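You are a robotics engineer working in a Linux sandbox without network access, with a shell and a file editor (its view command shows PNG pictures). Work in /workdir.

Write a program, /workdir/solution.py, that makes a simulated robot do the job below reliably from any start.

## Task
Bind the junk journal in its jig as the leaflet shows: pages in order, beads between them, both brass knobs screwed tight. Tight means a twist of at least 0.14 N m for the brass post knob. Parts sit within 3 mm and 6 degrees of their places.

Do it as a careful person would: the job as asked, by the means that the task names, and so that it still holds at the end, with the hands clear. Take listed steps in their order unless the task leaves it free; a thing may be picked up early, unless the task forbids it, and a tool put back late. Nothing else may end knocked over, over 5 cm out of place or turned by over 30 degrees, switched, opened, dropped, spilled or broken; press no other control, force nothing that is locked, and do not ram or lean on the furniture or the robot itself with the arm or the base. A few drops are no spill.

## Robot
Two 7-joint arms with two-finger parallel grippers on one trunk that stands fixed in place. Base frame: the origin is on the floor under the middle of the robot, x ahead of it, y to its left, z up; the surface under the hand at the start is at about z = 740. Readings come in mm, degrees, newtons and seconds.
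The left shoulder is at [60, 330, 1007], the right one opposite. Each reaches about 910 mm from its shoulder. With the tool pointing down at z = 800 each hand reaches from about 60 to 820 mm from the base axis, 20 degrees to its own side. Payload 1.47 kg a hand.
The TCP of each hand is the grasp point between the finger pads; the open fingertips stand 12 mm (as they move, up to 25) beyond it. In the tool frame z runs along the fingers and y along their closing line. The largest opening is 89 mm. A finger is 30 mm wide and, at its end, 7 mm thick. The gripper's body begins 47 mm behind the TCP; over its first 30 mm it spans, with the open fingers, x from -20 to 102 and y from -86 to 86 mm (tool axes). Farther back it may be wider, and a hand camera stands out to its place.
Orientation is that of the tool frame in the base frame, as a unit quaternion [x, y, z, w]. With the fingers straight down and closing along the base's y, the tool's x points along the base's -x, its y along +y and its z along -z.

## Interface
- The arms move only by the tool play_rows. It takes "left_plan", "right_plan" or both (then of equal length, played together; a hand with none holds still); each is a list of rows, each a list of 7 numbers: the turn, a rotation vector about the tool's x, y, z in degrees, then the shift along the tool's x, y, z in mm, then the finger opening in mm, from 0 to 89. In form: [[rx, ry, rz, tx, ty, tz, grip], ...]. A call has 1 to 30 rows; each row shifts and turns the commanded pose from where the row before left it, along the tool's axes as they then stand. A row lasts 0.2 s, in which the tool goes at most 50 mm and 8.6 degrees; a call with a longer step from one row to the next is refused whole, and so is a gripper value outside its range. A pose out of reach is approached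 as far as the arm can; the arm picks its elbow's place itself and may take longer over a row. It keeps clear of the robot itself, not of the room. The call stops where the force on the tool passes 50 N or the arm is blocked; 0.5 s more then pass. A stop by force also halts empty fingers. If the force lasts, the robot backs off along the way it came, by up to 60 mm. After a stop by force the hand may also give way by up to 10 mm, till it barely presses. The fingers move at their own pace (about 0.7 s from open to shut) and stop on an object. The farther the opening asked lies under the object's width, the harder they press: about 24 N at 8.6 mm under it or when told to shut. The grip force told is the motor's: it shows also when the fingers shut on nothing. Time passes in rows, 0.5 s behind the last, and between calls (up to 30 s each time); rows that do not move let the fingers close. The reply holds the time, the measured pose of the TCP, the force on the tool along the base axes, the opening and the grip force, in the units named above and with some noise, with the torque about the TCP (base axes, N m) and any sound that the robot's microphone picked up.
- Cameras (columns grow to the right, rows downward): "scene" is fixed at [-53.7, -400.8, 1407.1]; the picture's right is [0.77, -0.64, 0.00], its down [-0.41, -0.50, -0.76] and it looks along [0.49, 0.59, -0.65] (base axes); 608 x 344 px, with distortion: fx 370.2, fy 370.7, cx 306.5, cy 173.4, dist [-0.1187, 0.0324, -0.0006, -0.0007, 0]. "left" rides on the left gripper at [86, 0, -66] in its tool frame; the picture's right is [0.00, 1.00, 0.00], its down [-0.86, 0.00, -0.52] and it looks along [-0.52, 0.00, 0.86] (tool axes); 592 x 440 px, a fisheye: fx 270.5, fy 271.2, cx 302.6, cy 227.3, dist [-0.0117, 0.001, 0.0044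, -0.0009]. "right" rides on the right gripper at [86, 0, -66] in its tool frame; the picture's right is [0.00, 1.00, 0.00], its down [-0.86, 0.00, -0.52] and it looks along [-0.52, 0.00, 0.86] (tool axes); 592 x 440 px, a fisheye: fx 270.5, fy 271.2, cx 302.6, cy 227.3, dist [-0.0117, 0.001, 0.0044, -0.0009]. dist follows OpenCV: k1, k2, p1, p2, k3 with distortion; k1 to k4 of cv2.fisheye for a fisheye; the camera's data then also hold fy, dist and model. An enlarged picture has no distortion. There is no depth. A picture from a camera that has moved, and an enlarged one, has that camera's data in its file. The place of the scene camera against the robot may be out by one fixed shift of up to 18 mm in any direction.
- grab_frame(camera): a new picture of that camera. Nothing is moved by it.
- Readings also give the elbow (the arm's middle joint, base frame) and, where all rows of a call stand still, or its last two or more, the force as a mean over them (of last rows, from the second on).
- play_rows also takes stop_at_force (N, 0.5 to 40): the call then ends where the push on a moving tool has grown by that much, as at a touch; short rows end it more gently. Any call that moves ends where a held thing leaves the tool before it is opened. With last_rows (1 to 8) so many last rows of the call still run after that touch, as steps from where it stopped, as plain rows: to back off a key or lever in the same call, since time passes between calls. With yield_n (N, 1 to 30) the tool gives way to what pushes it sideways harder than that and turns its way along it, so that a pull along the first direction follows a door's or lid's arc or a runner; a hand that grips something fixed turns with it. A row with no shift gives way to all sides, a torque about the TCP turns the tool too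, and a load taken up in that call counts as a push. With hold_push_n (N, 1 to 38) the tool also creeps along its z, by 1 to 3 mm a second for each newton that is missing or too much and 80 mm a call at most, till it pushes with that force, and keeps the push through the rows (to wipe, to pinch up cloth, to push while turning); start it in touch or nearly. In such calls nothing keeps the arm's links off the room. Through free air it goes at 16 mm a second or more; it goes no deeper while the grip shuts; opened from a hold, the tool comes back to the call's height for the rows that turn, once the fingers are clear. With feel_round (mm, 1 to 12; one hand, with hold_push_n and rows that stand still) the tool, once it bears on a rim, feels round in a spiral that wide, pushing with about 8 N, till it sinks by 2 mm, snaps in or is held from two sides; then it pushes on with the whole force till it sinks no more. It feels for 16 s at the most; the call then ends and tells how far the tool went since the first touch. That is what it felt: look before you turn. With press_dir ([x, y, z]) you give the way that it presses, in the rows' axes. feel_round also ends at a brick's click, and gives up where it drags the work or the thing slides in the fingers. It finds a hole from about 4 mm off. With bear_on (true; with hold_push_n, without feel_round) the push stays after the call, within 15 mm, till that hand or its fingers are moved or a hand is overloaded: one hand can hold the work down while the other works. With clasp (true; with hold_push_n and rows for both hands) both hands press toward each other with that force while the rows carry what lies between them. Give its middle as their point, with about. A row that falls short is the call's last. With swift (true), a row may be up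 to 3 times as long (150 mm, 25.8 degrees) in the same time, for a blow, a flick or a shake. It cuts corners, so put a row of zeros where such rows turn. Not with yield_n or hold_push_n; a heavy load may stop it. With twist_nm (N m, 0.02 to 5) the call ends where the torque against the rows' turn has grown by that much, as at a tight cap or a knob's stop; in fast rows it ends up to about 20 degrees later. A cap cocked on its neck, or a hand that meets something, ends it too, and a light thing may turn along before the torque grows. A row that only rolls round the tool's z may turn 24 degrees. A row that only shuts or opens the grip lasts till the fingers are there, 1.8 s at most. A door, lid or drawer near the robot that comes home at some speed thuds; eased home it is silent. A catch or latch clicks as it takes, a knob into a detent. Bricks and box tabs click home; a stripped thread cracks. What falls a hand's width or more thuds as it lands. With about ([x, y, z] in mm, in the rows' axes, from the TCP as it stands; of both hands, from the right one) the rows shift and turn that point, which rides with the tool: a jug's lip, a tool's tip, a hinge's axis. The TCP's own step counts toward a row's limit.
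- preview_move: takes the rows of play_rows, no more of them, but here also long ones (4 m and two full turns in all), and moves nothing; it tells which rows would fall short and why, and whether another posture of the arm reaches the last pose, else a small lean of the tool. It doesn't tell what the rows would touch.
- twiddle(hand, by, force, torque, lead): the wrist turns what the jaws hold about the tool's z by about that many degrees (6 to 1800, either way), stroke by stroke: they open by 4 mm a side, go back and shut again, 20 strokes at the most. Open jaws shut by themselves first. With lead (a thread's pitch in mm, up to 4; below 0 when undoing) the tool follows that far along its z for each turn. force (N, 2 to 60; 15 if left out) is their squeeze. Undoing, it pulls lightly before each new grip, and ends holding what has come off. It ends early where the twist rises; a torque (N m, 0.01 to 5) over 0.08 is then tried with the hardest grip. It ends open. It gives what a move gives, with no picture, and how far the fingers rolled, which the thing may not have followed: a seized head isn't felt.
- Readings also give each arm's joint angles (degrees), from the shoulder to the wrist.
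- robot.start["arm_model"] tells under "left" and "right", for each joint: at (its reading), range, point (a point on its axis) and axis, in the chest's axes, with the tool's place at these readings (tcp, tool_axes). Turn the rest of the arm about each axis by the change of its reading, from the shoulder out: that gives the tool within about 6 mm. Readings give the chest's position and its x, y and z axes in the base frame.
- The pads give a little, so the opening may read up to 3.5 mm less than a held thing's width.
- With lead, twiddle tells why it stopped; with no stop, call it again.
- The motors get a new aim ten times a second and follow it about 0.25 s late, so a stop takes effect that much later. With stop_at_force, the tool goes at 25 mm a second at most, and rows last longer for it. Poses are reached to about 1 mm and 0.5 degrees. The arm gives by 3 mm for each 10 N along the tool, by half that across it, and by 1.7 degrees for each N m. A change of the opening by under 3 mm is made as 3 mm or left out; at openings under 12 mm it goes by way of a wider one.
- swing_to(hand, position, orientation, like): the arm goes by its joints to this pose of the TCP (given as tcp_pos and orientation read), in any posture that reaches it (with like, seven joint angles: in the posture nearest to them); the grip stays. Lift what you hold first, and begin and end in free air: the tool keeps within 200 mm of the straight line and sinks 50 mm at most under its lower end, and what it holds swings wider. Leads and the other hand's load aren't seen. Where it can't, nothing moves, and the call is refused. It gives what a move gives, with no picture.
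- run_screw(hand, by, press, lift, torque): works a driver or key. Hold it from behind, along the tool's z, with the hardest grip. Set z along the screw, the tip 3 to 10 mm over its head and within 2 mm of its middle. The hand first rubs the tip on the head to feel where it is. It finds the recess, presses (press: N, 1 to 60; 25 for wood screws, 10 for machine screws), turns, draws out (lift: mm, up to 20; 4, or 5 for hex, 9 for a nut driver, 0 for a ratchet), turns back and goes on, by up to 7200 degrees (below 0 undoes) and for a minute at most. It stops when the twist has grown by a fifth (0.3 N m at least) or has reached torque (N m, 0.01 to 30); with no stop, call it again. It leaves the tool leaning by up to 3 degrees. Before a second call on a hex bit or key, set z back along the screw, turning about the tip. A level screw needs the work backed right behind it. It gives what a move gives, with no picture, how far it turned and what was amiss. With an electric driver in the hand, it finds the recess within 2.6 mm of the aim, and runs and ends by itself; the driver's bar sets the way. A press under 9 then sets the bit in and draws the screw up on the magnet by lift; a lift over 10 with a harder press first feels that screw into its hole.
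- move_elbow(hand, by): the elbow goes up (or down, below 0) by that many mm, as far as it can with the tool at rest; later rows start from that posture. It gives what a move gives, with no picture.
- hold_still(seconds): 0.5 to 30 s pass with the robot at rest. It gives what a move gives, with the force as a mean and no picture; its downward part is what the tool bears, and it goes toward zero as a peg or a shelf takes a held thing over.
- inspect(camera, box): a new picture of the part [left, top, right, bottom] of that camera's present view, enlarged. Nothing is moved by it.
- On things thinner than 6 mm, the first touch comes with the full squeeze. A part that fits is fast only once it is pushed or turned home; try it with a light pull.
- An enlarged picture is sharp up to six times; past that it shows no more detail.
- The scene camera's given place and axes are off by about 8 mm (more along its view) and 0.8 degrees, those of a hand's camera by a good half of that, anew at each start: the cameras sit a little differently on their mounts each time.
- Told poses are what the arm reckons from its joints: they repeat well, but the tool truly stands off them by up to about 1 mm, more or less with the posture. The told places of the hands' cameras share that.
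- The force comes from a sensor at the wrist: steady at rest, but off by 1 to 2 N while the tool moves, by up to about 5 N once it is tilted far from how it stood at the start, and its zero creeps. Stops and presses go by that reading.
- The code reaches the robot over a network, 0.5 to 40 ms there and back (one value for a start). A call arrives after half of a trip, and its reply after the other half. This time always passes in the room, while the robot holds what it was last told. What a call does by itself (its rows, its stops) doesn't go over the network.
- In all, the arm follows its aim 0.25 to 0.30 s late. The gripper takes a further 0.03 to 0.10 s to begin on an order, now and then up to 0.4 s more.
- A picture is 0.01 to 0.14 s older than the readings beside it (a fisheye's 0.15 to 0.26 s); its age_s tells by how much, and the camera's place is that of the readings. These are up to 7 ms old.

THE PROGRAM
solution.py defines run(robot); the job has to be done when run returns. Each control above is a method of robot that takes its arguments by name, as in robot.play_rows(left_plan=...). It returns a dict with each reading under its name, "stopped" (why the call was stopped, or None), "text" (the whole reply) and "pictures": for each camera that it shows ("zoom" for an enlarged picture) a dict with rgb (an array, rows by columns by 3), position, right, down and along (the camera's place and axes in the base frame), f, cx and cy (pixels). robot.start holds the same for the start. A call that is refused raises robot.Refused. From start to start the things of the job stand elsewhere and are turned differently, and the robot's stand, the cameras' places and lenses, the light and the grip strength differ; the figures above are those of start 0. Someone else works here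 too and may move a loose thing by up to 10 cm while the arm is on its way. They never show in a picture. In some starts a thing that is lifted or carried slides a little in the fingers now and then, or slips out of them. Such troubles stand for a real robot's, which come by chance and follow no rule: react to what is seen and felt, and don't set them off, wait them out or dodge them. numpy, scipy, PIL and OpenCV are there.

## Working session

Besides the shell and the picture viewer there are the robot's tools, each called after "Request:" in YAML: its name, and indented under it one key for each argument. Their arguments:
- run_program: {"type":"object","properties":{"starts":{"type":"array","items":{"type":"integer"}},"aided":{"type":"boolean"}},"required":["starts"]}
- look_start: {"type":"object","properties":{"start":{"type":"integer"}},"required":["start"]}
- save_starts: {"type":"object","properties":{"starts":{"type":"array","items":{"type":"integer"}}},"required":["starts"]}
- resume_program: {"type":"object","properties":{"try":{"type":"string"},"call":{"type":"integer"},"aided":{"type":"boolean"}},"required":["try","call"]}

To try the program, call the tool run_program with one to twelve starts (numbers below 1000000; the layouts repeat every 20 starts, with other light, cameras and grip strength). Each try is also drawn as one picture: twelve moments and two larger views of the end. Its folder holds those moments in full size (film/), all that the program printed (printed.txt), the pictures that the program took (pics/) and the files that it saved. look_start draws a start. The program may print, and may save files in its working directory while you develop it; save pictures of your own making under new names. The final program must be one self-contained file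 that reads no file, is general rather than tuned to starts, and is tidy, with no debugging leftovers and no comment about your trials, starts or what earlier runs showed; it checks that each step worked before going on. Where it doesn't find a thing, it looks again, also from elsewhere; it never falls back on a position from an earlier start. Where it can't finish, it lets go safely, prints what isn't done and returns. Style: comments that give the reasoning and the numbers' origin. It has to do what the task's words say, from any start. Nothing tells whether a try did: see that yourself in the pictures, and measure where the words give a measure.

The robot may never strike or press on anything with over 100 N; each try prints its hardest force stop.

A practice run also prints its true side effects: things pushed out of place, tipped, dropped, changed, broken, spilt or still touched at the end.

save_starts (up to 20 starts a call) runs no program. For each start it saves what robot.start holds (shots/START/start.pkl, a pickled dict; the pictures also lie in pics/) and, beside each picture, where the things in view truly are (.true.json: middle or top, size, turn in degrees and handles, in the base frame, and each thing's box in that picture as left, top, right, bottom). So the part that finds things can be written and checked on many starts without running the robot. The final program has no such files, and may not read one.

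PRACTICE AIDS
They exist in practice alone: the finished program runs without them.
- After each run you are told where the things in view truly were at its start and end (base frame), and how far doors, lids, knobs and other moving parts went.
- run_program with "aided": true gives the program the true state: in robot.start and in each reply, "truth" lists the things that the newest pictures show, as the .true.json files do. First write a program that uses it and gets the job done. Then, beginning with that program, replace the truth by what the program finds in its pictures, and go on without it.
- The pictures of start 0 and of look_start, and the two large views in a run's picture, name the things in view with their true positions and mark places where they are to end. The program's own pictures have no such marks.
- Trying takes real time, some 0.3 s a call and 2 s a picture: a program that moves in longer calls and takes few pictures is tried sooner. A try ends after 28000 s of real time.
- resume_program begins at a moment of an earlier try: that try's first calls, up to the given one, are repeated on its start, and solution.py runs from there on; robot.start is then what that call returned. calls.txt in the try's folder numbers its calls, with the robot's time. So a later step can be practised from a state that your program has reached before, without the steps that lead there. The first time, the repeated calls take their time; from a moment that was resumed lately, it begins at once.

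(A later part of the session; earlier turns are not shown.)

```bash
cd /workdir/dev; cat src/00_head.py src/10_vision.py src/20_find.py
```

```text
"""Binds the junk journal in its jig, as the leaflet shows."""

import math
from dataclasses import dataclass
from functools import partial

import cv2
import numpy as np
from scipy.optimize import least_squares
from scipy.spatial.transform import Rotation

# --------------------------------------------------------------------------------------
# The kit. Lengths are in mm, measured on calibrated close-ups and by touch.
#
# A leaf (page or cover) has its origin on its top face, midway between its two holes. Its x
# runs along the spine, its y from the button toward the spine. The jig has the frame of the
# back cover in it. A bead or knob has its origin in the middle of its top.
# --------------------------------------------------------------------------------------


@dataclass(frozen=True)
class Leaf:
    name: str
    corners: tuple          # (low x, low y), (high x, high y)
    height: float           # of the board itself
    radius: float           # of its button, by which it is carried
    button_height: float
    scrap_turn: float       # degrees by which its white scrap is glued on askew
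    colour: tuple           # this and the next two: RGB in daylight, for finding it
    button_colour: tuple
    motif: tuple            # blots on the scrap: (x, y, half length, half width, colour)


@dataclass(frozen=True)
class Puck:
    name: str
    radius: float
    height: float


PAGE_CORNERS = ((-49.5, -119.0), (49.5, 15.0))
COVER_CORNERS = ((-52.5, -122.0), (52.5, 18.0))
TRAY_BROWN, SCRAP_WHITE, TEAL = (132, 104, 76), (200, 203, 200), (62, 98, 112)
FOLIAGE = (-11, -43, 7, 14, (125, 150, 120))

CREAM = Leaf("cream page", PAGE_CORNERS, 2.0, 12.0, 9.0, -2.0, (196, 198, 180), (150, 152, 140),
             ((-10, -42, 14, 17, (120, 145, 118)), (12, -47, 19, 9, (115, 140, 112))))
PINK = Leaf("pink page", PAGE_CORNERS, 2.0, 12.0, 9.0, -1.0, (190, 142, 154), (125, 92, 104),
            ((15, -47, 14, 14, (185, 115, 105)), FOLIAGE))
BLUE = Leaf("blue page", PAGE_CORNERS, 2.0, 12.0, 9.0, 0.0, (108, 145, 190), (72, 98, 130),
            ((9, -45, 9, 22, (70, 105, 160)), (-5, -45, 9, 15, (70, 105, 160))))
BROWN = Leaf("brown page", PAGE_CORNERS, 2.0, 12.0, 9.0, 1.0, (130, 104, 76), (88, 69, 57),
             ((19, -46, 12, 10, (152, 58, 84)), FOLIAGE))
FRONT = Leaf("front cover", COVER_CORNERS, 3.0, 14.0, 11.0, 2.0, TEAL, (92, 70, 58),
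             ((15, -46, 14, 14, (135, 115, 175)), FOLIAGE))
BACK = Leaf("back cover", COVER_CORNERS, 3.0, 12.0, 9.0, 0.0, TEAL, (92, 70, 58), ())
BEAD = Puck("bead", 9.5, 9.0)
KNOB = Puck("knob", 11.0, 13.0)

# The leaflet's steps 3, 5, 7, 9 and 11. Two beads go on before each; the knobs are step 12.
LEAVES = (CREAM, PINK, BLUE, BROWN, FRONT)

POST_X = (-30.0, 30.0)
POST_RADIUS, POST_HEIGHT, POST_DOME = 2.5, 64.5, 1.0
HOLE_RADIUS = 3.2
BUTTON_Y = -92.0
DOT_OFFSET, DOT_RADIUS, DOT_DEPTH = 2.5, 1.0, 1.2
SCRAP_Y, SCRAP_HALF = -45.0, np.array([40.0, 28.0])
BEAD_BORE, BEAD_WALL, BEAD_BEVEL = 3.235, 9.45, 1.02     # mean radii: the bead is faceted
KNOB_WALL, KNOB_BEVEL = 10.97, 1.02
KNOB_PITCH = 0.8
KNOB_SINK = 3.6             # a knob slides this far onto its post before the thread begins
JIG_BLOCK = 28.0            # length of the corner blocks along the back cover's rim
JIG_MARGIN = 14.0           # the jig's base stands out this far round the back cover
BACK_BEVEL = 0.8
TABLE_Z = 740.0             # given with the robot; what matters is felt again by touch
TRAY_Z, BACK_Z = TABLE_Z + 6.0, TABLE_Z + 18.0

# --------------------------------------------------------------------------------------
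# The robot
# --------------------------------------------------------------------------------------

FINGERS_DOWN = np.diag([-1.0, 1.0, -1.0])
FINGER_WIDTH = 30.0
# A finger's thickness against the distance back from its tip, with 2 mm to spare.
FINGER_PROFILE = ((0.0, 10.0, 12.0, 30.0, 45.0), (9.0, 9.0, 14.0, 18.0, 45.0))
FISHEYE_CIRCLE = 290.0      # radius of the lit part of a hand camera's picture, in pixels
FAINT_EDGE = 2.0            # grey levels a pixel: about twice what the grain alone gives
# Pointing down, a hand gets about 715 mm from its shoulder's axis; keep off full stretch.
REACH = 695.0
TIP_GAP = 0.8               # fingertips stay this far over the surface that a part lies on
FINGER_PLAY = 8.0           # the fingers open this much wider than a part: neighbours lie close
SQUEEZE = 9.0               # an order this far under a part's width gives the full grip
POST_GAP = 12.0             # whatever travels over the jig stays this far over the posts


def finger_reach(opening):
    """How far the fingertips stand beyond the TCP, as felt on the table at these openings."""
    return float(np.interp(opening, (0, 14, 19, 28, 35, 45, 60, 89),
                           (24.3, 25.4, 25.5, 25.2, 24.7, 24.0, 21.3, 12.3)))


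class Miss(Exception):
    """One attempt at a step went wrong; the step can be tried again."""


class GiveUp(Exception):
    """The job cannot be finished."""


# --------------------------------------------------------------------------------------
# Geometry
# --------------------------------------------------------------------------------------

def spin(degrees):
    """The matrix of a turn about z."""
    return turn([0.0, 0.0, degrees])


def turn(vector):
    """The matrix of a rotation vector in degrees."""
    return Rotation.from_rotvec(np.radians(vector)).as_matrix()


def wrap(degrees):
    return (degrees + 180.0) % 360.0 - 180.0


def unit(v):
    return v / (np.linalg.norm(v, axis=-1, keepdims=True) + 1e-12)


class Pose:
    """A place `p` and axes `R` (columns). Called with local points, it gives outer ones."""

    def __init__(self, p, R=None):
        self.p = np.array(p, float)
        self.R = np.eye(3) if R is None else np.array(R, float)

    def __call__(self, points):
        return np.asarray(points, float) @ self.R.T + self.p

    def __matmul__(self, other):
        return Pose(self(other.p), self.R @ other.R)

    def inverse(self):
        return Pose(-self.R.T @ self.p, self.R.T)

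    def moved(self, step):
        """Shifted by step[:3] and turned about its own origin by step[3:] (outer axes)."""
        return Pose(self.p + step[:3], turn(step[3:6]) @ self.R)

    def step_to(self, other):
        return np.r_[other.p - self.p,
                     Rotation.from_matrix(other.R @ self.R.T).as_rotvec(degrees=True)]

    @property
    def yaw(self):
        return math.degrees(math.atan2(-self.R[0, 1], self.R[1, 1]))

    @property
    def tilt(self):
        return math.degrees(math.acos(min(1.0, abs(self.R[2, 2]))))


# --------------------------------------------------------------------------------------
# Pictures
# --------------------------------------------------------------------------------------

class View:
    """A hand camera's picture (fisheye or enlarged) with the hand's state at that moment."""

    def __init__(self, picture, tool, opening, mount):
        self.rgb = picture["rgb"].astype(np.float32)
        self.lens = {k: v for k, v in picture.items() if k != "rgb"}
        self.tool, self.opening = tool, opening
        self.camera = tool @ mount
        self.smooth = cv2.GaussianBlur(self.rgb, (0, 0), 0.9)

    def project(self, points):
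        lens = self.lens
        x, y, z = np.moveaxis(self.camera.inverse()(points), -1, 0)
        if lens.get("model") == "fisheye":
            r = np.hypot(x, y) + 1e-9
            a = np.arctan2(r, z)
            scale = a * np.polyval([*lens["dist"][::-1], 1.0], a * a) / r
        else:
            scale = 1.0 / np.maximum(z, 1e-3)
        return np.stack([lens["cx"] + lens["f"] * x * scale,
                         lens["cy"] + lens.get("fy", lens["f"]) * y * scale], -1)

    def scale(self, point):
        """Pixels per mm at a point."""
        across = self.project(np.array([point, point + self.camera.R[:, 0]]))
        return float(np.linalg.norm(across[1] - across[0]))

    def shows(self, points, margin=3.0):
        """Which points lie in the picture and are not behind the hand's own fingers or body."""
        uv = self.project(points)
        rows, cols = self.rgb.shape[:2]
        seen = (uv > margin).all(-1) & (uv < [cols - 1 - margin, rows - 1 - margin]).all(-1)
        if self.lens.get("model") == "fisheye":
            centre = [self.lens["cx"], self.lens["cy"]]
            seen &= np.linalg.norm(uv - centre, axis=-1) < FISHEYE_CIRCLE - margin
        to_tool = self.tool.inverse()
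        eye = to_tool(self.camera.p)
        sight = to_tool(points) - eye
        half, tip = self.opening / 2, finger_reach(self.opening)
        for x in (16.0, 5.0, -5.0, -16.0):
            part = (x - eye[0]) / np.minimum(sight[..., 0], -1e-6)
            y = np.abs(eye[1] + part * sight[..., 1])
            back = tip - (eye[2] + part * sight[..., 2])
            thick = np.interp(back, *FINGER_PROFILE)
            finger = (back > -1.0) & (y > half - 1.0) & (y < half + thick)
            seen &= ~((part < 1.0) & (finger | (back > 45.0) & (y < 75.0)))
        return seen

    @staticmethod
    def sample(image, uv):
        uv = uv.astype(np.float32)
        return cv2.remap(image, uv[..., 0], uv[..., 1], cv2.INTER_LINEAR,
                         borderMode=cv2.BORDER_REPLICATE)

    def colour(self, points):
        """The median colour at those of the points that show, or None."""
        points = points[self.shows(points)]
        if len(points) < 3:
            return None
        return np.median(self.sample(self.smooth, self.project(points)[None])[0], axis=0)


# --------------------------------------------------------------------------------------
# Edge models. An outline is a function of the eye's place in the thing's own frame. It
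# returns groups of edge points, each with the edge's direction there.
# --------------------------------------------------------------------------------------

def ring(centre, radius, count):
    a = (np.arange(count) + 0.5) * 2 * np.pi / count
    out = np.stack([np.cos(a), np.sin(a), 0 * a], 1)
    return np.array(centre, float) + radius * out, np.cross([0, 0, 1.0], out)


def stretch(a, b, count):
    a, b = np.array(a, float), np.array(b, float)
    return np.linspace(a, b, count), np.tile(unit(b - a), (count, 1))


def brink(edge, eye, hollow=False):
    """The part of a face's counterclockwise rim whose wall the eye cannot see. Only there is
    the rim a single clean edge; elsewhere the wall's foot runs close beside it."""
    points, along = edge
    outward = np.cross(along, [0, 0, 1.0]) * (-1 if hollow else 1)
    hidden = (outward * unit(eye - points)).sum(1) < 0.03
    return points[hidden], along[hidden]


def join(edges):
    return tuple(np.concatenate(part) for part in zip(*edges))


def sides(low, high, z, inset, count):
    """The four sides of a rectangle, counterclockwise, without their ends."""
    (x0, y0), (x1, y1) = low, high
    return [stretch([x0 + inset, y0, z], [x1 - inset, y0, z], count),
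            stretch([x1, y0 + inset, z], [x1, y1 - inset, z], count),
            stretch([x1 - inset, y1, z], [x0 + inset, y1, z], count),
            stretch([x0, y1 - inset, z], [x0, y0 + inset, z], count)]


def flanks(foot, radius, low, high, eye, count):
    """The two lines along which the eye's sight grazes an upright cylinder."""
    toward = (eye - foot)[:2]
    aside = math.acos(min(1.0, radius / np.linalg.norm(toward)))
    edges = []
    for a in math.atan2(toward[1], toward[0]) + np.array([-aside, aside]):
        at = foot + radius * np.array([math.cos(a), math.sin(a), 0.0])
        edges.append(stretch(at + [0, 0, low], at + [0, 0, high], count))
    return join(edges)


def post_outline(eye, bare, top=(0.0, 0.0, 0.0)):
    """A post, from its top: the flanks over `bare` mm, and the flat dome, which is a ball
    once heights are stretched."""
    top = np.array(top, float)
    centre, stretched = top - [0, 0, POST_DOME], np.array([1.0, 1.0, POST_RADIUS / POST_DOME])
    sight = unit((eye - centre) * stretched)
    side = unit(np.cross(sight, [0, 0, 1.0]))
    up = np.cross(side, sight)
    a = np.linspace(0.05, np.pi - 0.05, 24)[:, None]
    dome = (centre + POST_RADIUS * (np.cos(a) * side + np.sin(a) * up) / stretched,
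            unit((np.cos(a) * up - np.sin(a) * side) / stretched))
    return [flanks(top, POST_RADIUS, -bare, -POST_DOME, eye, 16), dome]


def posts_outline(eye, bare):
    """Both posts, in the jig's frame."""
    return [group for x in POST_X for group in post_outline(eye, bare, (x, 0.0, POST_HEIGHT))]


def button_dots(leaf):
    return [ring([x, BUTTON_Y + y, leaf.button_height - DOT_DEPTH], DOT_RADIUS, 8)
            for x in (-DOT_OFFSET, DOT_OFFSET) for y in (-DOT_OFFSET, DOT_OFFSET)]


def jig_outline(eye):
    """The empty jig: the back cover's rim between the corner blocks, its button, the posts."""
    rim = sides(*BACK.corners, -BACK_BEVEL, JIG_BLOCK, 24)
    return [join([brink(side, eye) for side in rim]), join(button_dots(BACK)),
            *posts_outline(eye, POST_HEIGHT - 20.0)]


def leaf_outline(leaf, eye):
    """A page or cover: its rim, its white scrap, its two holes and its button's dots."""
    rim = [brink(side, eye) for side in sides(*leaf.corners, 0.0, 8.0, 22)]
    scrap = Pose([0.0, SCRAP_Y, 0.0], spin(leaf.scrap_turn))
    points, along = join(sides(-SCRAP_HALF, SCRAP_HALF, 0.0, 2.0, 18))
    holes = [brink(ring([x, 0, 0], HOLE_RADIUS, 32), eye, hollow=True) for x in POST_X]
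    return [join(rim), (scrap(points), along @ scrap.R.T), join(holes), join(button_dots(leaf))]


def facing(edge, eye, least):
    """The part of a counterclockwise ring that turns toward the eye by more than `least`."""
    points, along = edge
    near = (np.cross(along, [0, 0, 1.0])[:, :2] * unit((eye - points)[:, :2])).sum(1) > least
    return points[near], along[near]


def bead_outline(eye):
    """A bead, from the middle of its top: the bore's rim, the two rims of the upper bevel and
    the wall's foot. On the far side the bevel's rims run together, so they are left out."""
    return [ring([0, 0, 0], BEAD_BORE, 40),
            facing(ring([0, 0, -BEAD_BEVEL], BEAD_WALL, 64), eye, -0.5),
            facing(ring([0, 0, 0], BEAD_WALL - BEAD_BEVEL, 40), eye, -0.5),
            facing(ring([0, 0, BEAD_BEVEL - BEAD.height], BEAD_WALL, 48), eye, 0.2)]


def knob_outline(eye):
    """A knob, from the middle of its top: the two rims of its bevel."""
    return [ring([0, 0, 0], KNOB_WALL - KNOB_BEVEL, 64),
            facing(ring([0, 0, -KNOB_BEVEL], KNOB_WALL, 64), eye, -0.3)]


# --------------------------------------------------------------------------------------
# Fitting edge models to pictures
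# --------------------------------------------------------------------------------------

def visible_edges(view, outline, pose):
    """The outline's points that show: (local points, pixels, pixel normals, group numbers)."""
    groups = outline(pose.inverse()(view.camera.p))
    points, along = join(groups)
    group = np.concatenate([np.full(len(g[0]), i) for i, g in enumerate(groups)])
    keep = view.shows(pose(points))
    points, along, group = points[keep], along[keep], group[keep]
    uv = view.project(pose(points))
    tangent = unit(view.project(pose(points + 0.1 * along)) - uv)
    return points, uv, tangent[:, ::-1] * [1, -1], group


def nearest_steps(view, uv, normal, reach):
    """Across each expected edge, the strongest colour step within `reach` pixels, nearer
    ones preferred: (its offset in pixels, its steepness in grey levels a pixel)."""
    s = np.arange(-math.ceil(2 * reach) - 2, math.ceil(2 * reach) + 3) * 0.5
    line = uv[:, None] + s[:, None] * normal[:, None]
    tangent = (normal[:, ::-1] * [1, -1])[:, None]
    profile = sum(view.sample(view.smooth, line + k * tangent) for k in (-1, 0, 1)) / 3
    steep = np.linalg.norm(profile[:, 2:] - profile[:, :-2], axis=2)
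    left, mid, right = steep[:, :-2], steep[:, 1:-1], steep[:, 2:]
    s = s[2:-2]
    merit = np.where((mid >= left) & (mid > right), mid, 0.0) * np.exp(-(s / reach) ** 2)
    at = np.arange(len(uv)), merit.argmax(1)
    bend = np.minimum(left[at] - 2 * mid[at] + right[at], -1e-6)
    offset = s[at[1]] + 0.5 * np.clip(0.5 * (left[at] - right[at]) / bend, -1, 1)
    return offset, np.where(merit[at] > 0, mid[at], 0.0)


def trace(view, outline, pose, reach_mm):
    """Finds the outline's edges near where the pose puts them. Returns a function that gives
    their weighted misfit in mm for another pose."""
    points, uv, normal, _ = visible_edges(view, outline, pose)
    if not len(points):
        return lambda other: np.zeros(0)
    scale = view.scale(pose(points.mean(0)))
    offset, steep = nearest_steps(view, uv, normal, max(1.5, reach_mm * scale))
    found = uv + offset[:, None] * normal
    weight = steep ** 2 / (steep ** 2 + FAINT_EDGE ** 2) / scale
    return lambda other: weight * ((view.project(other(points)) - found) * normal).sum(1)


def support(view, outline, pose):
    """For each group of the outline, the share of its points in view that lie on an edge."""
    points, uv, normal, group = visible_edges(view, outline, pose)
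    count = len(outline(pose.inverse()(view.camera.p)))
    if not len(points):
        return np.zeros(count)
    near = max(1.0, 0.25 * view.scale(pose(points.mean(0))))
    offset, steep = nearest_steps(view, uv, normal, 2.5 * near)
    good = (np.abs(offset) < near) & (steep > FAINT_EDGE)
    return np.bincount(group, good, count) / np.maximum(np.bincount(group, None, count), 6)


def solve(misfit, spread, reach_mm):
    """The step of least robust misfit. `spread` is how far each unknown may be expected to
    stray (0 holds it); misfit(step) returns the edges' misfit and the unknowns' strayings."""
    spread = np.array(spread, float)
    free = spread > 0
    soft = max(0.12, 0.25 * reach_mm)

    def residuals(x):
        step = np.zeros(len(spread))
        step[free] = x
        edges, stray = misfit(step)
        robust = np.sign(edges) * np.sqrt(np.log1p((edges / soft) ** 2))
        return np.concatenate([robust, stray[free] / spread[free]])

    step = np.zeros(len(spread))
    step[free] = least_squares(residuals, step[free], max_nfev=15).x
    return step


def fit(views, outline, start, spread, reaches=(1.5, 0.8, 0.4)):
    """Draws a pose onto the edges in the views, with an ever shorter reach (mm)."""
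    total = np.zeros(6)
    for reach in reaches:
        traces = [trace(view, outline, start.moved(total), reach) for view in views]

        def misfit(step):
            pose = start.moved(total + step)
            return np.concatenate([t(pose) for t in traces]), total + step

        total = total + solve(misfit, spread, reach)
    return start.moved(total)


def search(view, outline, poses, span, pitch):
    """Of the given poses, each also shifted level on a grid of +-span mm, the one whose outline
    lies best on edges of the right direction. This gives `fit` a start that it can trust."""
    grid = np.arange(-span, span + 1e-6, pitch)
    shifts = np.stack(np.meshgrid(grid, grid, [0.0]), -1).reshape(-1, 3)
    blur = max(1.0, 0.5 * pitch * view.scale(poses[0].p))
    image = cv2.GaussianBlur(view.rgb, (0, 0), blur)
    slopes = [cv2.Sobel(image, cv2.CV_32F, *d, scale=blur / 8) for d in ((1, 0), (0, 1))]
    best, best_merit = poses[0], -np.inf
    for pose in poses:
        points, _, normal, _ = visible_edges(view, outline, pose)
        if len(points) < 12:
            continue
        uv = view.project(pose(points) + shifts[:, None])
        du, dv = (view.sample(slope, uv) for slope in slopes)
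        nu, nv = normal.astype(np.float32).T[..., None]
        across = np.linalg.norm(du * nu + dv * nv, axis=2)
        lengthwise = np.linalg.norm(du * nv - dv * nu, axis=2)
        merit = ((across - lengthwise) / (across + lengthwise + 3 * FAINT_EDGE)).mean(1)
        if merit.max() > best_merit:
            best_merit, best = merit.max(), Pose(pose.p + shifts[merit.argmax()], pose.R)
    return best


# --------------------------------------------------------------------------------------
# Finding things in wide pictures, by matching painted likenesses on a plan of the table
# --------------------------------------------------------------------------------------

def plan(view, centre, half, z, pitch):
    """The picture laid flat on the level z: (image, where it is valid, its points). Columns
    run along the base's x and rows along its y."""
    x, y = (c + np.arange(-h, h + 1e-6, pitch) for c, h in zip(centre, half))
    points = np.stack(np.meshgrid(x, y, [z]), -1)[:, :, 0]
    return view.sample(view.rgb, view.project(points)), view.shows(points), points


def hues(rgb):
    """Brightness and two colour ratios as logarithms, so that a colour cast or a shadow only
    adds a constant. Brightness varies most with the light and so counts least."""
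    r, g, b = np.moveaxis(np.log(np.asarray(rgb, np.float32) + 8.0), -1, 0)
    return np.stack([0.17 * (r + g + b), r - g, b - g], -1)


def leaf_likeness(leaf, pitch):
    """A leaf with a strip of tray round it, in hues; its middle is the leaf's middle."""
    (x0, y0), (x1, y1) = leaf.corners
    margin = JIG_MARGIN if leaf is BACK else 7.0
    nx, ny = (2 * int((size / 2 + margin) / pitch) + 1 for size in (x1 - x0, y1 - y0))
    x, y = np.meshgrid(*((np.arange(4 * n) - (4 * n - 1) / 2) * pitch / 4 for n in (nx, ny)))
    y = y + (y0 + y1) / 2
    image = np.full(x.shape + (3,), TRAY_BROWN, np.float32)
    image[(abs(x) < x1) & (y > y0) & (y < y1)] = leaf.colour
    if leaf.motif:
        image[(abs(x) < SCRAP_HALF[0]) & (abs(y - SCRAP_Y) < SCRAP_HALF[1])] = SCRAP_WHITE
    for cx, cy, rx, ry, colour in leaf.motif:
        image[np.hypot((x - cx) / rx, (y - cy) / ry) < 1] = colour
    image[np.hypot(x, y - BUTTON_Y) < leaf.radius + 1] = leaf.button_colour
    return hues(cv2.resize(image, (nx, ny), interpolation=cv2.INTER_AREA))


def find_leaves(view, leaves, centre, half, z):
    """The best match of each leaf, lying any way round on the level z: {leaf: (score, pose)}."""
    pitch = 3.0
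    image, valid, points = plan(view, centre, half, z, pitch / 2)
    image = hues(cv2.GaussianBlur(image, (0, 0), 0.8))
    image[~valid] = hues(TRAY_BROWN)
    likeness = {leaf: leaf_likeness(leaf, pitch) for leaf in leaves}
    best = {leaf: (-1.0, None) for leaf in leaves}
    for angle in np.arange(-90.0, 90.0, 6.0):
        R = spin(angle)[:2, :2]
        reach = np.abs(R.T) @ half
        nx, ny = (2 * reach / pitch).astype(int) + 1
        corner = np.array(centre[:2]) - R @ reach
        to_plan = np.c_[2 * R, (corner - points[0, 0, :2]) / (pitch / 2)]
        turned = cv2.warpAffine(image, to_plan, (nx, ny), borderValue=hues(TRAY_BROWN).tolist(),
                                flags=cv2.INTER_LINEAR | cv2.WARP_INVERSE_MAP)
        # A little fixed grain keeps blank areas from matching everything perfectly.
        turned += np.random.default_rng(0).normal(0, 0.01, turned.shape).astype(np.float32)
        for leaf, template in likeness.items():
            rows, cols = template.shape[:2]
            u, v = np.meshgrid(np.arange(nx - cols + 1), np.arange(ny - rows + 1))
            middles = corner + pitch * np.stack([u + cols // 2, v + rows // 2], -1) @ R.T
            for flip in (0, 180):
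                score = cv2.matchTemplate(turned, template[::-1, ::-1] if flip else template,
                                          cv2.TM_CCOEFF_NORMED)
                at = np.unravel_index(score.argmax(), score.shape)
                if score[at] > best[leaf][0]:
                    middle = Pose([*middles[at], z], spin(angle + flip))
                    best[leaf] = float(score[at]), middle @ Pose(-middle_of(leaf))
    return best


def middle_of(part):
    """The middle of a part's top face, in its own frame."""
    return np.append(np.mean(part.corners, axis=0), 0.0) if isinstance(part, Leaf) else np.zeros(3)


def peaks(score, points, least, apart):
    """The places of a score map's maxima over `least`, best first."""
    top = (score >= cv2.dilate(score, np.ones((apart, apart), np.uint8))) & (score > least)
    return sorted(zip(score[top].tolist(), points[top]), key=lambda peak: -peak[0])


def find_pucks(view, puck, centre, half, z):
    """Likely beads or knobs with their tops on the level z: [(score, place)], best first."""
    image, valid, points = plan(view, centre, half, z, 1.0)
    if not valid.any():
        return []
    image = hues(cv2.GaussianBlur(image, (0, 0), 0.7))
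    r = np.hypot(*np.mgrid[-16:17, -16:17])

    def mean(layer, inner, outer):
        zone = ((r >= inner) & (r < outer)).astype(np.float32)
        return cv2.filter2D(layer, -1, zone / zone.sum())

    def band(layer, inner, outer):
        middle = mean(layer, inner, outer)
        return middle, np.sqrt(np.maximum(mean(layer * layer, inner, outer) - middle ** 2, 0))

    light, red, blue = np.moveaxis(image, -1, 0)
    if puck is BEAD:
        # An even, pale ring of bare wood with a dark bore, lighter than what is round it.
        face, uneven = band(light, 4.5, 8.0)
        score = np.minimum(face - mean(light, 0.0, 2.5), 2.5 * (face - mean(light, 10.5, 14.0)))
        wooden = (mean(blue, 4.5, 8.0) < 0.1) & (mean(red, 4.5, 8.0) > -0.1)
        score = np.where(wooden, score - uneven, 0.0)
    else:
        # Brass, dull or shining, has far less blue than the wood, and about as much red.
        face, uneven = band(-blue, 0.0, 9.0)
        wood = np.maximum(mean(-blue, 13.0, 16.0), np.percentile(-blue[valid], 35))
        redness = np.abs(mean(red, 0.0, 9.0) - np.median(red[valid]))
        score = face - wood - 0.5 * uneven - np.maximum(redness - 0.15, 0.0)
    score = score * cv2.erode(valid.astype(np.uint8), np.ones((15, 15), np.uint8))
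    return peaks(score.astype(np.float32), points, 0.08, 17)


def clutter(view, centre, half, z):
    """Where the colour steps, on a plan of the level z with 2 mm a pixel: (map, its points).
    Wood grain and soft shadows stay under the threshold; what does not show counts as taken."""
    image, valid, points = plan(view, centre, half, z, 2.0)
    image = hues(cv2.GaussianBlur(image, (0, 0), 0.8))
    step = cv2.morphologyEx(image, cv2.MORPH_GRADIENT, np.ones((3, 3), np.uint8))
    return (np.linalg.norm(step, axis=2) > 0.1) | ~valid, points
```

```bash
cd /workdir/dev; cat src/30_hand.py src/40_measure.py
```

```text
# --------------------------------------------------------------------------------------
# One arm with its gripper and camera
# --------------------------------------------------------------------------------------

def upright(place, yaw):
    """A tool pose with the fingers straight down. At yaw 0 they close along the base's y and
    the camera is on the robot's side."""
    return Pose(place, spin(yaw) @ FINGERS_DOWN)


def raised(pose, by):
    return Pose(pose.p + [0.0, 0.0, by], pose.R)


def at_height(pose, z):
    return raised(pose, z - pose.p[2])


@dataclass
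class Load:
    part: object
    held: Pose              # the part's pose in the tool's frame
    origin: Pose            # where it lay when it was taken


class Hand:
    def __init__(self, robot, readings, side):
        self.robot, self.readings, self.side = robot, readings, side
        self.order, self.load = self.opening, None
        self.aim, self.doubt = self.pose, 1.0
        self.shoulder = np.add(readings["chest position"], readings["arm_model"][side]["point"][0])
        picture = readings["pictures"][side]
        axes = np.array([picture[axis] for axis in ("right", "down", "along")]).T
        camera = Pose(picture["position"], Rotation.from_matrix(axes).as_matrix())
        self.mount = self.pose.inverse() @ camera
        self.first_view = self.view(picture)

    @property
    def pose(self):
        axes = Rotation.from_quat(self.readings[self.side + "_orientation"]).as_matrix()
        return Pose(self.readings[self.side + "_tcp_pos"], axes)

    @property
    def opening(self):
        return self.readings[self.side + "_grip_width"]

    @property
    def joints(self):
        return self.readings[self.side + "_joint angles"]

    @property
    def push(self):
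        """The upward force on the tool."""
        return self.readings[self.side + "_force"][2]

    def stretch(self, place):
        return float(np.linalg.norm(place[:2] - self.shoulder[:2]))

    def within_reach(self, place):
        """The nearest place to this one that the hand gets to while pointing down."""
        away = np.append(place[:2] - self.shoulder[:2], 0.0)
        return place + unit(away) * (np.clip(self.stretch(place), 230.0, REACH - 15.0)
                                     - self.stretch(place))

    def mid_yaw(self, place):
        """The yaw in the middle of the wrist's range: the camera faces away from the shoulder.
        The elbow stands outward, which turns the forearm inward by about 12 degrees."""
        away = place - self.shoulder
        return math.degrees(math.atan2(away[1], away[0])) + np.sign(self.shoulder[1]) * 168.0

    def winding(self, place, yaw):
        """How far from the middle of its range a yaw puts the wrist. Near half a turn either way
        would do, and the way that the wrist is wound now decides."""
        lean = 0.15 * np.sign(self.shoulder[1]) * self.joints[6]
        return lean + wrap(yaw - self.mid_yaw(place) - lean)

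    def easy_yaw(self, place, yaw):
        """The nearest yaw that keeps the wrist 25 degrees off its stops."""
        return self.mid_yaw(place) + float(np.clip(self.winding(place, yaw), -150.0, 150.0))

    # ---- moving ----

    def call(self, control, **arguments):
        try:
            reply = getattr(self.robot, control)(**arguments)
        except self.robot.Refused as refusal:
            raise Miss(f"{control} was refused ({refusal})") from refusal
        self.readings.update(reply)
        return reply

    def play(self, rows, **options):
        """Plays rows of six numbers at the ordered opening; tells whether they were stopped."""
        for first in range(0, len(rows), 30):
            some = self.rounded(rows[first:first + 30])
            plan_rows = [[*row, float(self.order)] for row in some.tolist()]
            reply = self.call("play_rows", **{self.side + "_plan": plan_rows}, **options)
            self.reckon(some, exact=not reply["stopped"] and "hold_push_n" not in options)
            if self.load and not self.holds(self.load.part):
                raise Miss(f"the {self.load.part.name} slipped out of the fingers")
            if reply["stopped"]:
                return True
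        return False

    @staticmethod
    def rounded(rows):
        """The robot rounds each shift to 0.1 mm, so each row takes over the remainder."""
        rows, rest = np.array(rows, float), np.zeros(3)
        for row in rows:
            wanted = row[3:] + rest
            row[3:] = np.round(wanted, 1)
            rest = (wanted - row[3:]) @ turn(row[:3])
        return rows

    def reckon(self, rows, exact):
        """Keeps track of the commanded pose, from which the next rows count. The arm ends each
        move about 0.35 mm off it, anew each time, so steering by the last reading alone would
        add that scatter twice. A one-number Kalman filter blends rows and readings instead;
        `doubt` is its variance in units of that scatter's."""
        for row in rows:
            self.aim = self.aim @ Pose(row[3:], turn(row[:3]))
        off = self.aim.step_to(self.pose)
        way = np.linalg.norm(rows[:, 3:], axis=1).sum()
        if not exact or np.linalg.norm(off[:3]) > 2.5 or np.linalg.norm(off[3:]) > 1.0:
            self.aim, self.doubt = self.pose, 1.0
        elif way > 2.0:
            self.doubt += 0.03 + (way / 250.0) ** 2
            self.doubt /= self.doubt + 1.0
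            self.aim = self.aim.moved(self.doubt * off)

    def rows(self, start, end, step):
        """Rows along the straight line between two poses, at most `step` mm and 8 degrees each.
        They turn the way round that the wrist allows."""
        swing = (wrap(self.mid_yaw(end.p) - self.mid_yaw(start.p))
                 + self.winding(end.p, end.yaw) - self.winding(start.p, start.yaw))
        if abs(swing) > 150.0:
            half = Pose((start.p + end.p) / 2, spin(swing / 2) @ start.R)
            return self.rows(start, half, step) + self.rows(half, end, step)
        twist = Rotation.from_matrix(start.R.T @ end.R).as_rotvec(degrees=True)
        shift = end.p - start.p
        count = math.ceil(max(1.0, np.linalg.norm(shift) / step, np.linalg.norm(twist) / 8.0))
        return [[*twist / count, *(start.R @ turn(twist * i / count)).T @ shift / count]
                for i in range(count)]

    def go(self, *poses, step=40.0):
        """Through free air by way of the poses. Two rows of rest end it, as a picture is up to
        0.26 s old and has to show the hand standing still."""
        for _ in range(3):
            way = (self.aim,) + poses
            rows = [row for a, b in zip(way, way[1:]) for row in self.rows(a, b, step)]
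            stopped = self.play(rows + [[0.0] * 6] * 2)
            off = self.pose.inverse() @ poses[-1]
            if np.linalg.norm(off.p) < 2.5 and Rotation.from_matrix(off.R).magnitude() < 0.02:
                return
            if stopped and "force" in self.readings["stopped"]:
                break
            poses = poses[-1:]
        raise Miss(f"the {self.side} hand did not get to {np.round(poses[-1].p)}")

    def raise_elbow(self):
        """Long turns of the wrist draw the elbow aside, till at last the shoulder runs into a
        stop. The upper arm's roll shows it, and lifting the elbow undoes it."""
        if abs(self.joints[2]) > 25.0:
            self.aim, self.doubt = self.pose, 1.0
            self.call("move_elbow", hand=self.side, by=60.0)

    def feel(self, target, step, force):
        """Toward the target till the push grows by `force`; tells whether it touched. The stop
        comes 0.25 s late, so the step per row sets how hard the touch gets."""
        return self.play(self.rows(self.aim, target, step), stop_at_force=force)

    def stir(self, centre, radius):
        """Once round a small level circle and back to its centre."""
        way = [self.aim, *(Pose(p, centre.R) for p in ring(centre.p, radius, 8)[0]), centre]
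        self.play([row for a, b in zip(way, way[1:]) for row in self.rows(a, b, 2.0)])

    def screw(self, degrees, step, **options):
        """Rolls about the tool's z, clockwise from above, and sinks by the knobs' pitch. The
        rows grow and fade over four steps, as a jerk reads like a twist."""
        count = math.ceil(degrees / step) + 3
        ramp = np.minimum(np.minimum(np.arange(count, 0, -1), np.arange(1, count + 1)), 4.0)
        return self.play([[0.0, 0.0, a, 0.0, 0.0, KNOB_PITCH * a / 360.0]
                          for a in degrees * ramp / ramp.sum()], **options)

    def grip(self, opening):
        self.order = opening
        self.play([[0.0] * 6] * 2)

    def release(self, part):
        self.load = None
        self.grip(2 * part.radius + FINGER_PLAY)

    def holds(self, part):
        """The pads give, so the opening reads up to 3.5 mm under the width of what they hold."""
        return self.order < self.opening - 2.0 and -4.5 < self.opening - 2 * part.radius < 1.5

    # ---- looking ----

    def view(self, picture):
        return View(picture, self.pose, self.opening, self.mount)

    def wide(self):
        return self.view(self.call("grab_frame", camera=self.side)["pictures"][self.side])

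    def close_up(self, points, margin):
        """An enlarged picture of the points, with `margin` mm round them. After a long move the
        arm creeps on by a millimetre for about a second, and pictures lag the readings."""
        self.call("hold_still", seconds=1.0)
        fisheye = self.view(self.robot.start["pictures"][self.side])
        rows, cols = fisheye.rgb.shape[:2]
        points = np.array(points, float).reshape(-1, 3)
        uv = fisheye.project(points)
        # Under a sixth of the picture's width, enlarging shows no more detail.
        half = np.ptp(uv, axis=0).max() / 2 + margin * fisheye.scale(points.mean(0))
        half = min(max(half, cols / 12), rows / 2)
        middle = np.clip((uv.min(0) + uv.max(0)) / 2, half, [cols - half, rows - half])
        box = [int(v) for v in (*middle - half, *middle + half)]
        return self.view(self.call("inspect", camera=self.side, box=box)["pictures"]["zoom"])


# --------------------------------------------------------------------------------------
# Measuring things in close-ups
# --------------------------------------------------------------------------------------

def outline_of(part):
    if isinstance(part, Leaf):
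        return partial(leaf_outline, part)
    return bead_outline if part is BEAD else knob_outline


def extent(part):
    """Points round a part, in its own frame, for framing a close-up."""
    if isinstance(part, Leaf):
        (x0, y0), (x1, y1) = part.corners
        return np.array([[x, y, 0.0] for x in (x0, x1) for y in (y0, y1)])
    return ring([0, 0, 0], part.radius, 4)[0]


def grasp(part, yaw):
    """The tool's pose in the frame of the part that it holds. A leaf is held by its button. A
    knob is held 1.5 mm higher than a bead, so that the fingertips stay off the cover."""
    if isinstance(part, Leaf):
        tips = np.array([0.0, BUTTON_Y, TIP_GAP])
    else:
        tips = np.array([0.0, 0.0, TIP_GAP - part.height + (1.5 if part is KNOB else 0.0)])
    return upright(tips + [0.0, 0.0, finger_reach(2 * part.radius)], yaw)


def measure(view, part, guess, span, tilt=0.0):
    """The part's pose, from a guess within `span` mm and `tilt` degrees of leaning; None unless
    its edges bear it out and, for a leaf, its colour does."""
    outline, is_leaf = outline_of(part), isinstance(part, Leaf)
    starts = [guess]
    if is_leaf:
        # Its edges lie so far apart that a wrong turn or distance has to be searched for too.
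        middle = guess @ Pose(middle_of(part))
        sight = unit(middle.p - view.camera.p)
        starts = [middle.moved([*depth * sight, 0.0, 0.0, angle]) @ Pose(-middle_of(part))
                  for depth in np.linspace(-span, span, 5) for angle in (-4, -2, 0, 2, 4)]
    start = search(view, outline, starts, span, max(0.5, span / 12))
    spread = (span, span, span, tilt, tilt, 4.0 if is_leaf else 0.0)
    pose = fit([view], outline, start, spread, (2.0, 1.2, 0.7, 0.4, 0.4))
    shares = support(view, outline, pose)
    trace_log('  measure', part.name, guess.step_to(pose), shares)
    if np.sort(shares)[-2:].min() < 0.55 or shares.mean() < 0.55:
        return None
    return None if is_leaf and leaf_by_colour(view, pose) is not part else pose


def leaf_by_colour(view, pose):
    """Which leaf lies at the pose, by its board's colour against its own white scrap."""
    border = join(sides(5.0 - SCRAP_HALF, SCRAP_HALF - 5.0, 0.0, 0.0, 10))[0] + [0, SCRAP_Y, 0]
    strips = join([stretch([-42, y, 0], [42, y, 0], 15) for y in (-112.0, -9.0, 9.0)])[0]
    white, board = view.colour(pose(border)), view.colour(pose(strips))
    if white is None or board is None:
        return None
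    tint = hues(board) - hues(white) + hues(SCRAP_WHITE)
    trace_log('  tint', np.array([np.linalg.norm(tint - hues(leaf.colour)) for leaf in LEAVES]))
    return min(LEAVES, key=lambda leaf: np.linalg.norm(tint - hues(leaf.colour)))


def measure_jig(view, guess):
    """The empty jig's pose, from a guess within 9 mm and 5 degrees; None if it is not there."""
    starts = [Pose(guess.p, spin(a) @ guess.R) for a in range(-5, 6)]
    start = search(view, jig_outline, starts, 9.0, 0.75)
    pose = fit([view], jig_outline, start, (3, 3, 0, 0, 0, 3))
    trace_log('  jig', guess.step_to(pose), support(view, jig_outline, pose))
    return pose if support(view, jig_outline, pose).mean() > 0.45 else None


def measure_posts(view, jig, bare, span):
    """The jig's pose from its two posts, of which `bare` mm show; None if one is not there."""
    outline = partial(posts_outline, bare=bare)
    starts = [Pose(jig.p, spin(a) @ jig.R) for a in np.arange(-span, span + 0.1, 1.0)]
    pose = fit([view], outline, search(view, outline, starts, span, 0.5), (3, 3, 0, 0, 0, 3),
               (0.9, 0.6, 0.4))
    trace_log('  posts', jig.step_to(pose), support(view, outline, pose))
    return pose if support(view, outline, pose).reshape(2, 2).mean(1).min() > 0.45 else None


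def measure_post(view, top, bare):
    """The place of one post's top, from a guess within 4 mm; None if it is not there."""
    outline = partial(post_outline, bare=bare)
    pose = fit([view], outline, search(view, outline, [Pose(top)], 4.0, 0.4), (3, 3, 0, 0, 0, 0),
               (0.8, 0.5, 0.4))
    trace_log('  post', pose.p - top, support(view, outline, pose))
    return pose.p if support(view, outline, pose).mean() > 0.5 else None


def solve_mount(mount, sightings, leaf_z):
    """The camera's true pose on the tool, from sightings (tool pose, leaf's pose in the camera)
    of one level leaf whose height was felt. Returns it with each sighting's misfit in mm."""
    middle = Pose(middle_of(CREAM))
    first = sightings[0][0] @ mount @ sightings[0][1] @ middle

    def misfits(x):
        leaf = Pose([first.p[0] + x[6], first.p[1] + x[7], leaf_z], spin(first.yaw + x[8]))
        offs = [leaf.inverse() @ tool @ mount.moved(x) @ seen @ middle for tool, seen in sightings]
        # Readings and fits are good to about 0.1 mm and 0.06 degrees: a degree weighs 1.5 mm.
        return np.array([[*off.p, *1.5 * Rotation.from_matrix(off.R).as_rotvec(degrees=True)]
                         for off in offs])

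    x = least_squares(lambda x: misfits(x).ravel(), np.zeros(9), loss="soft_l1", f_scale=0.2).x
    return mount.moved(x), np.abs(misfits(x)).max(1)
```

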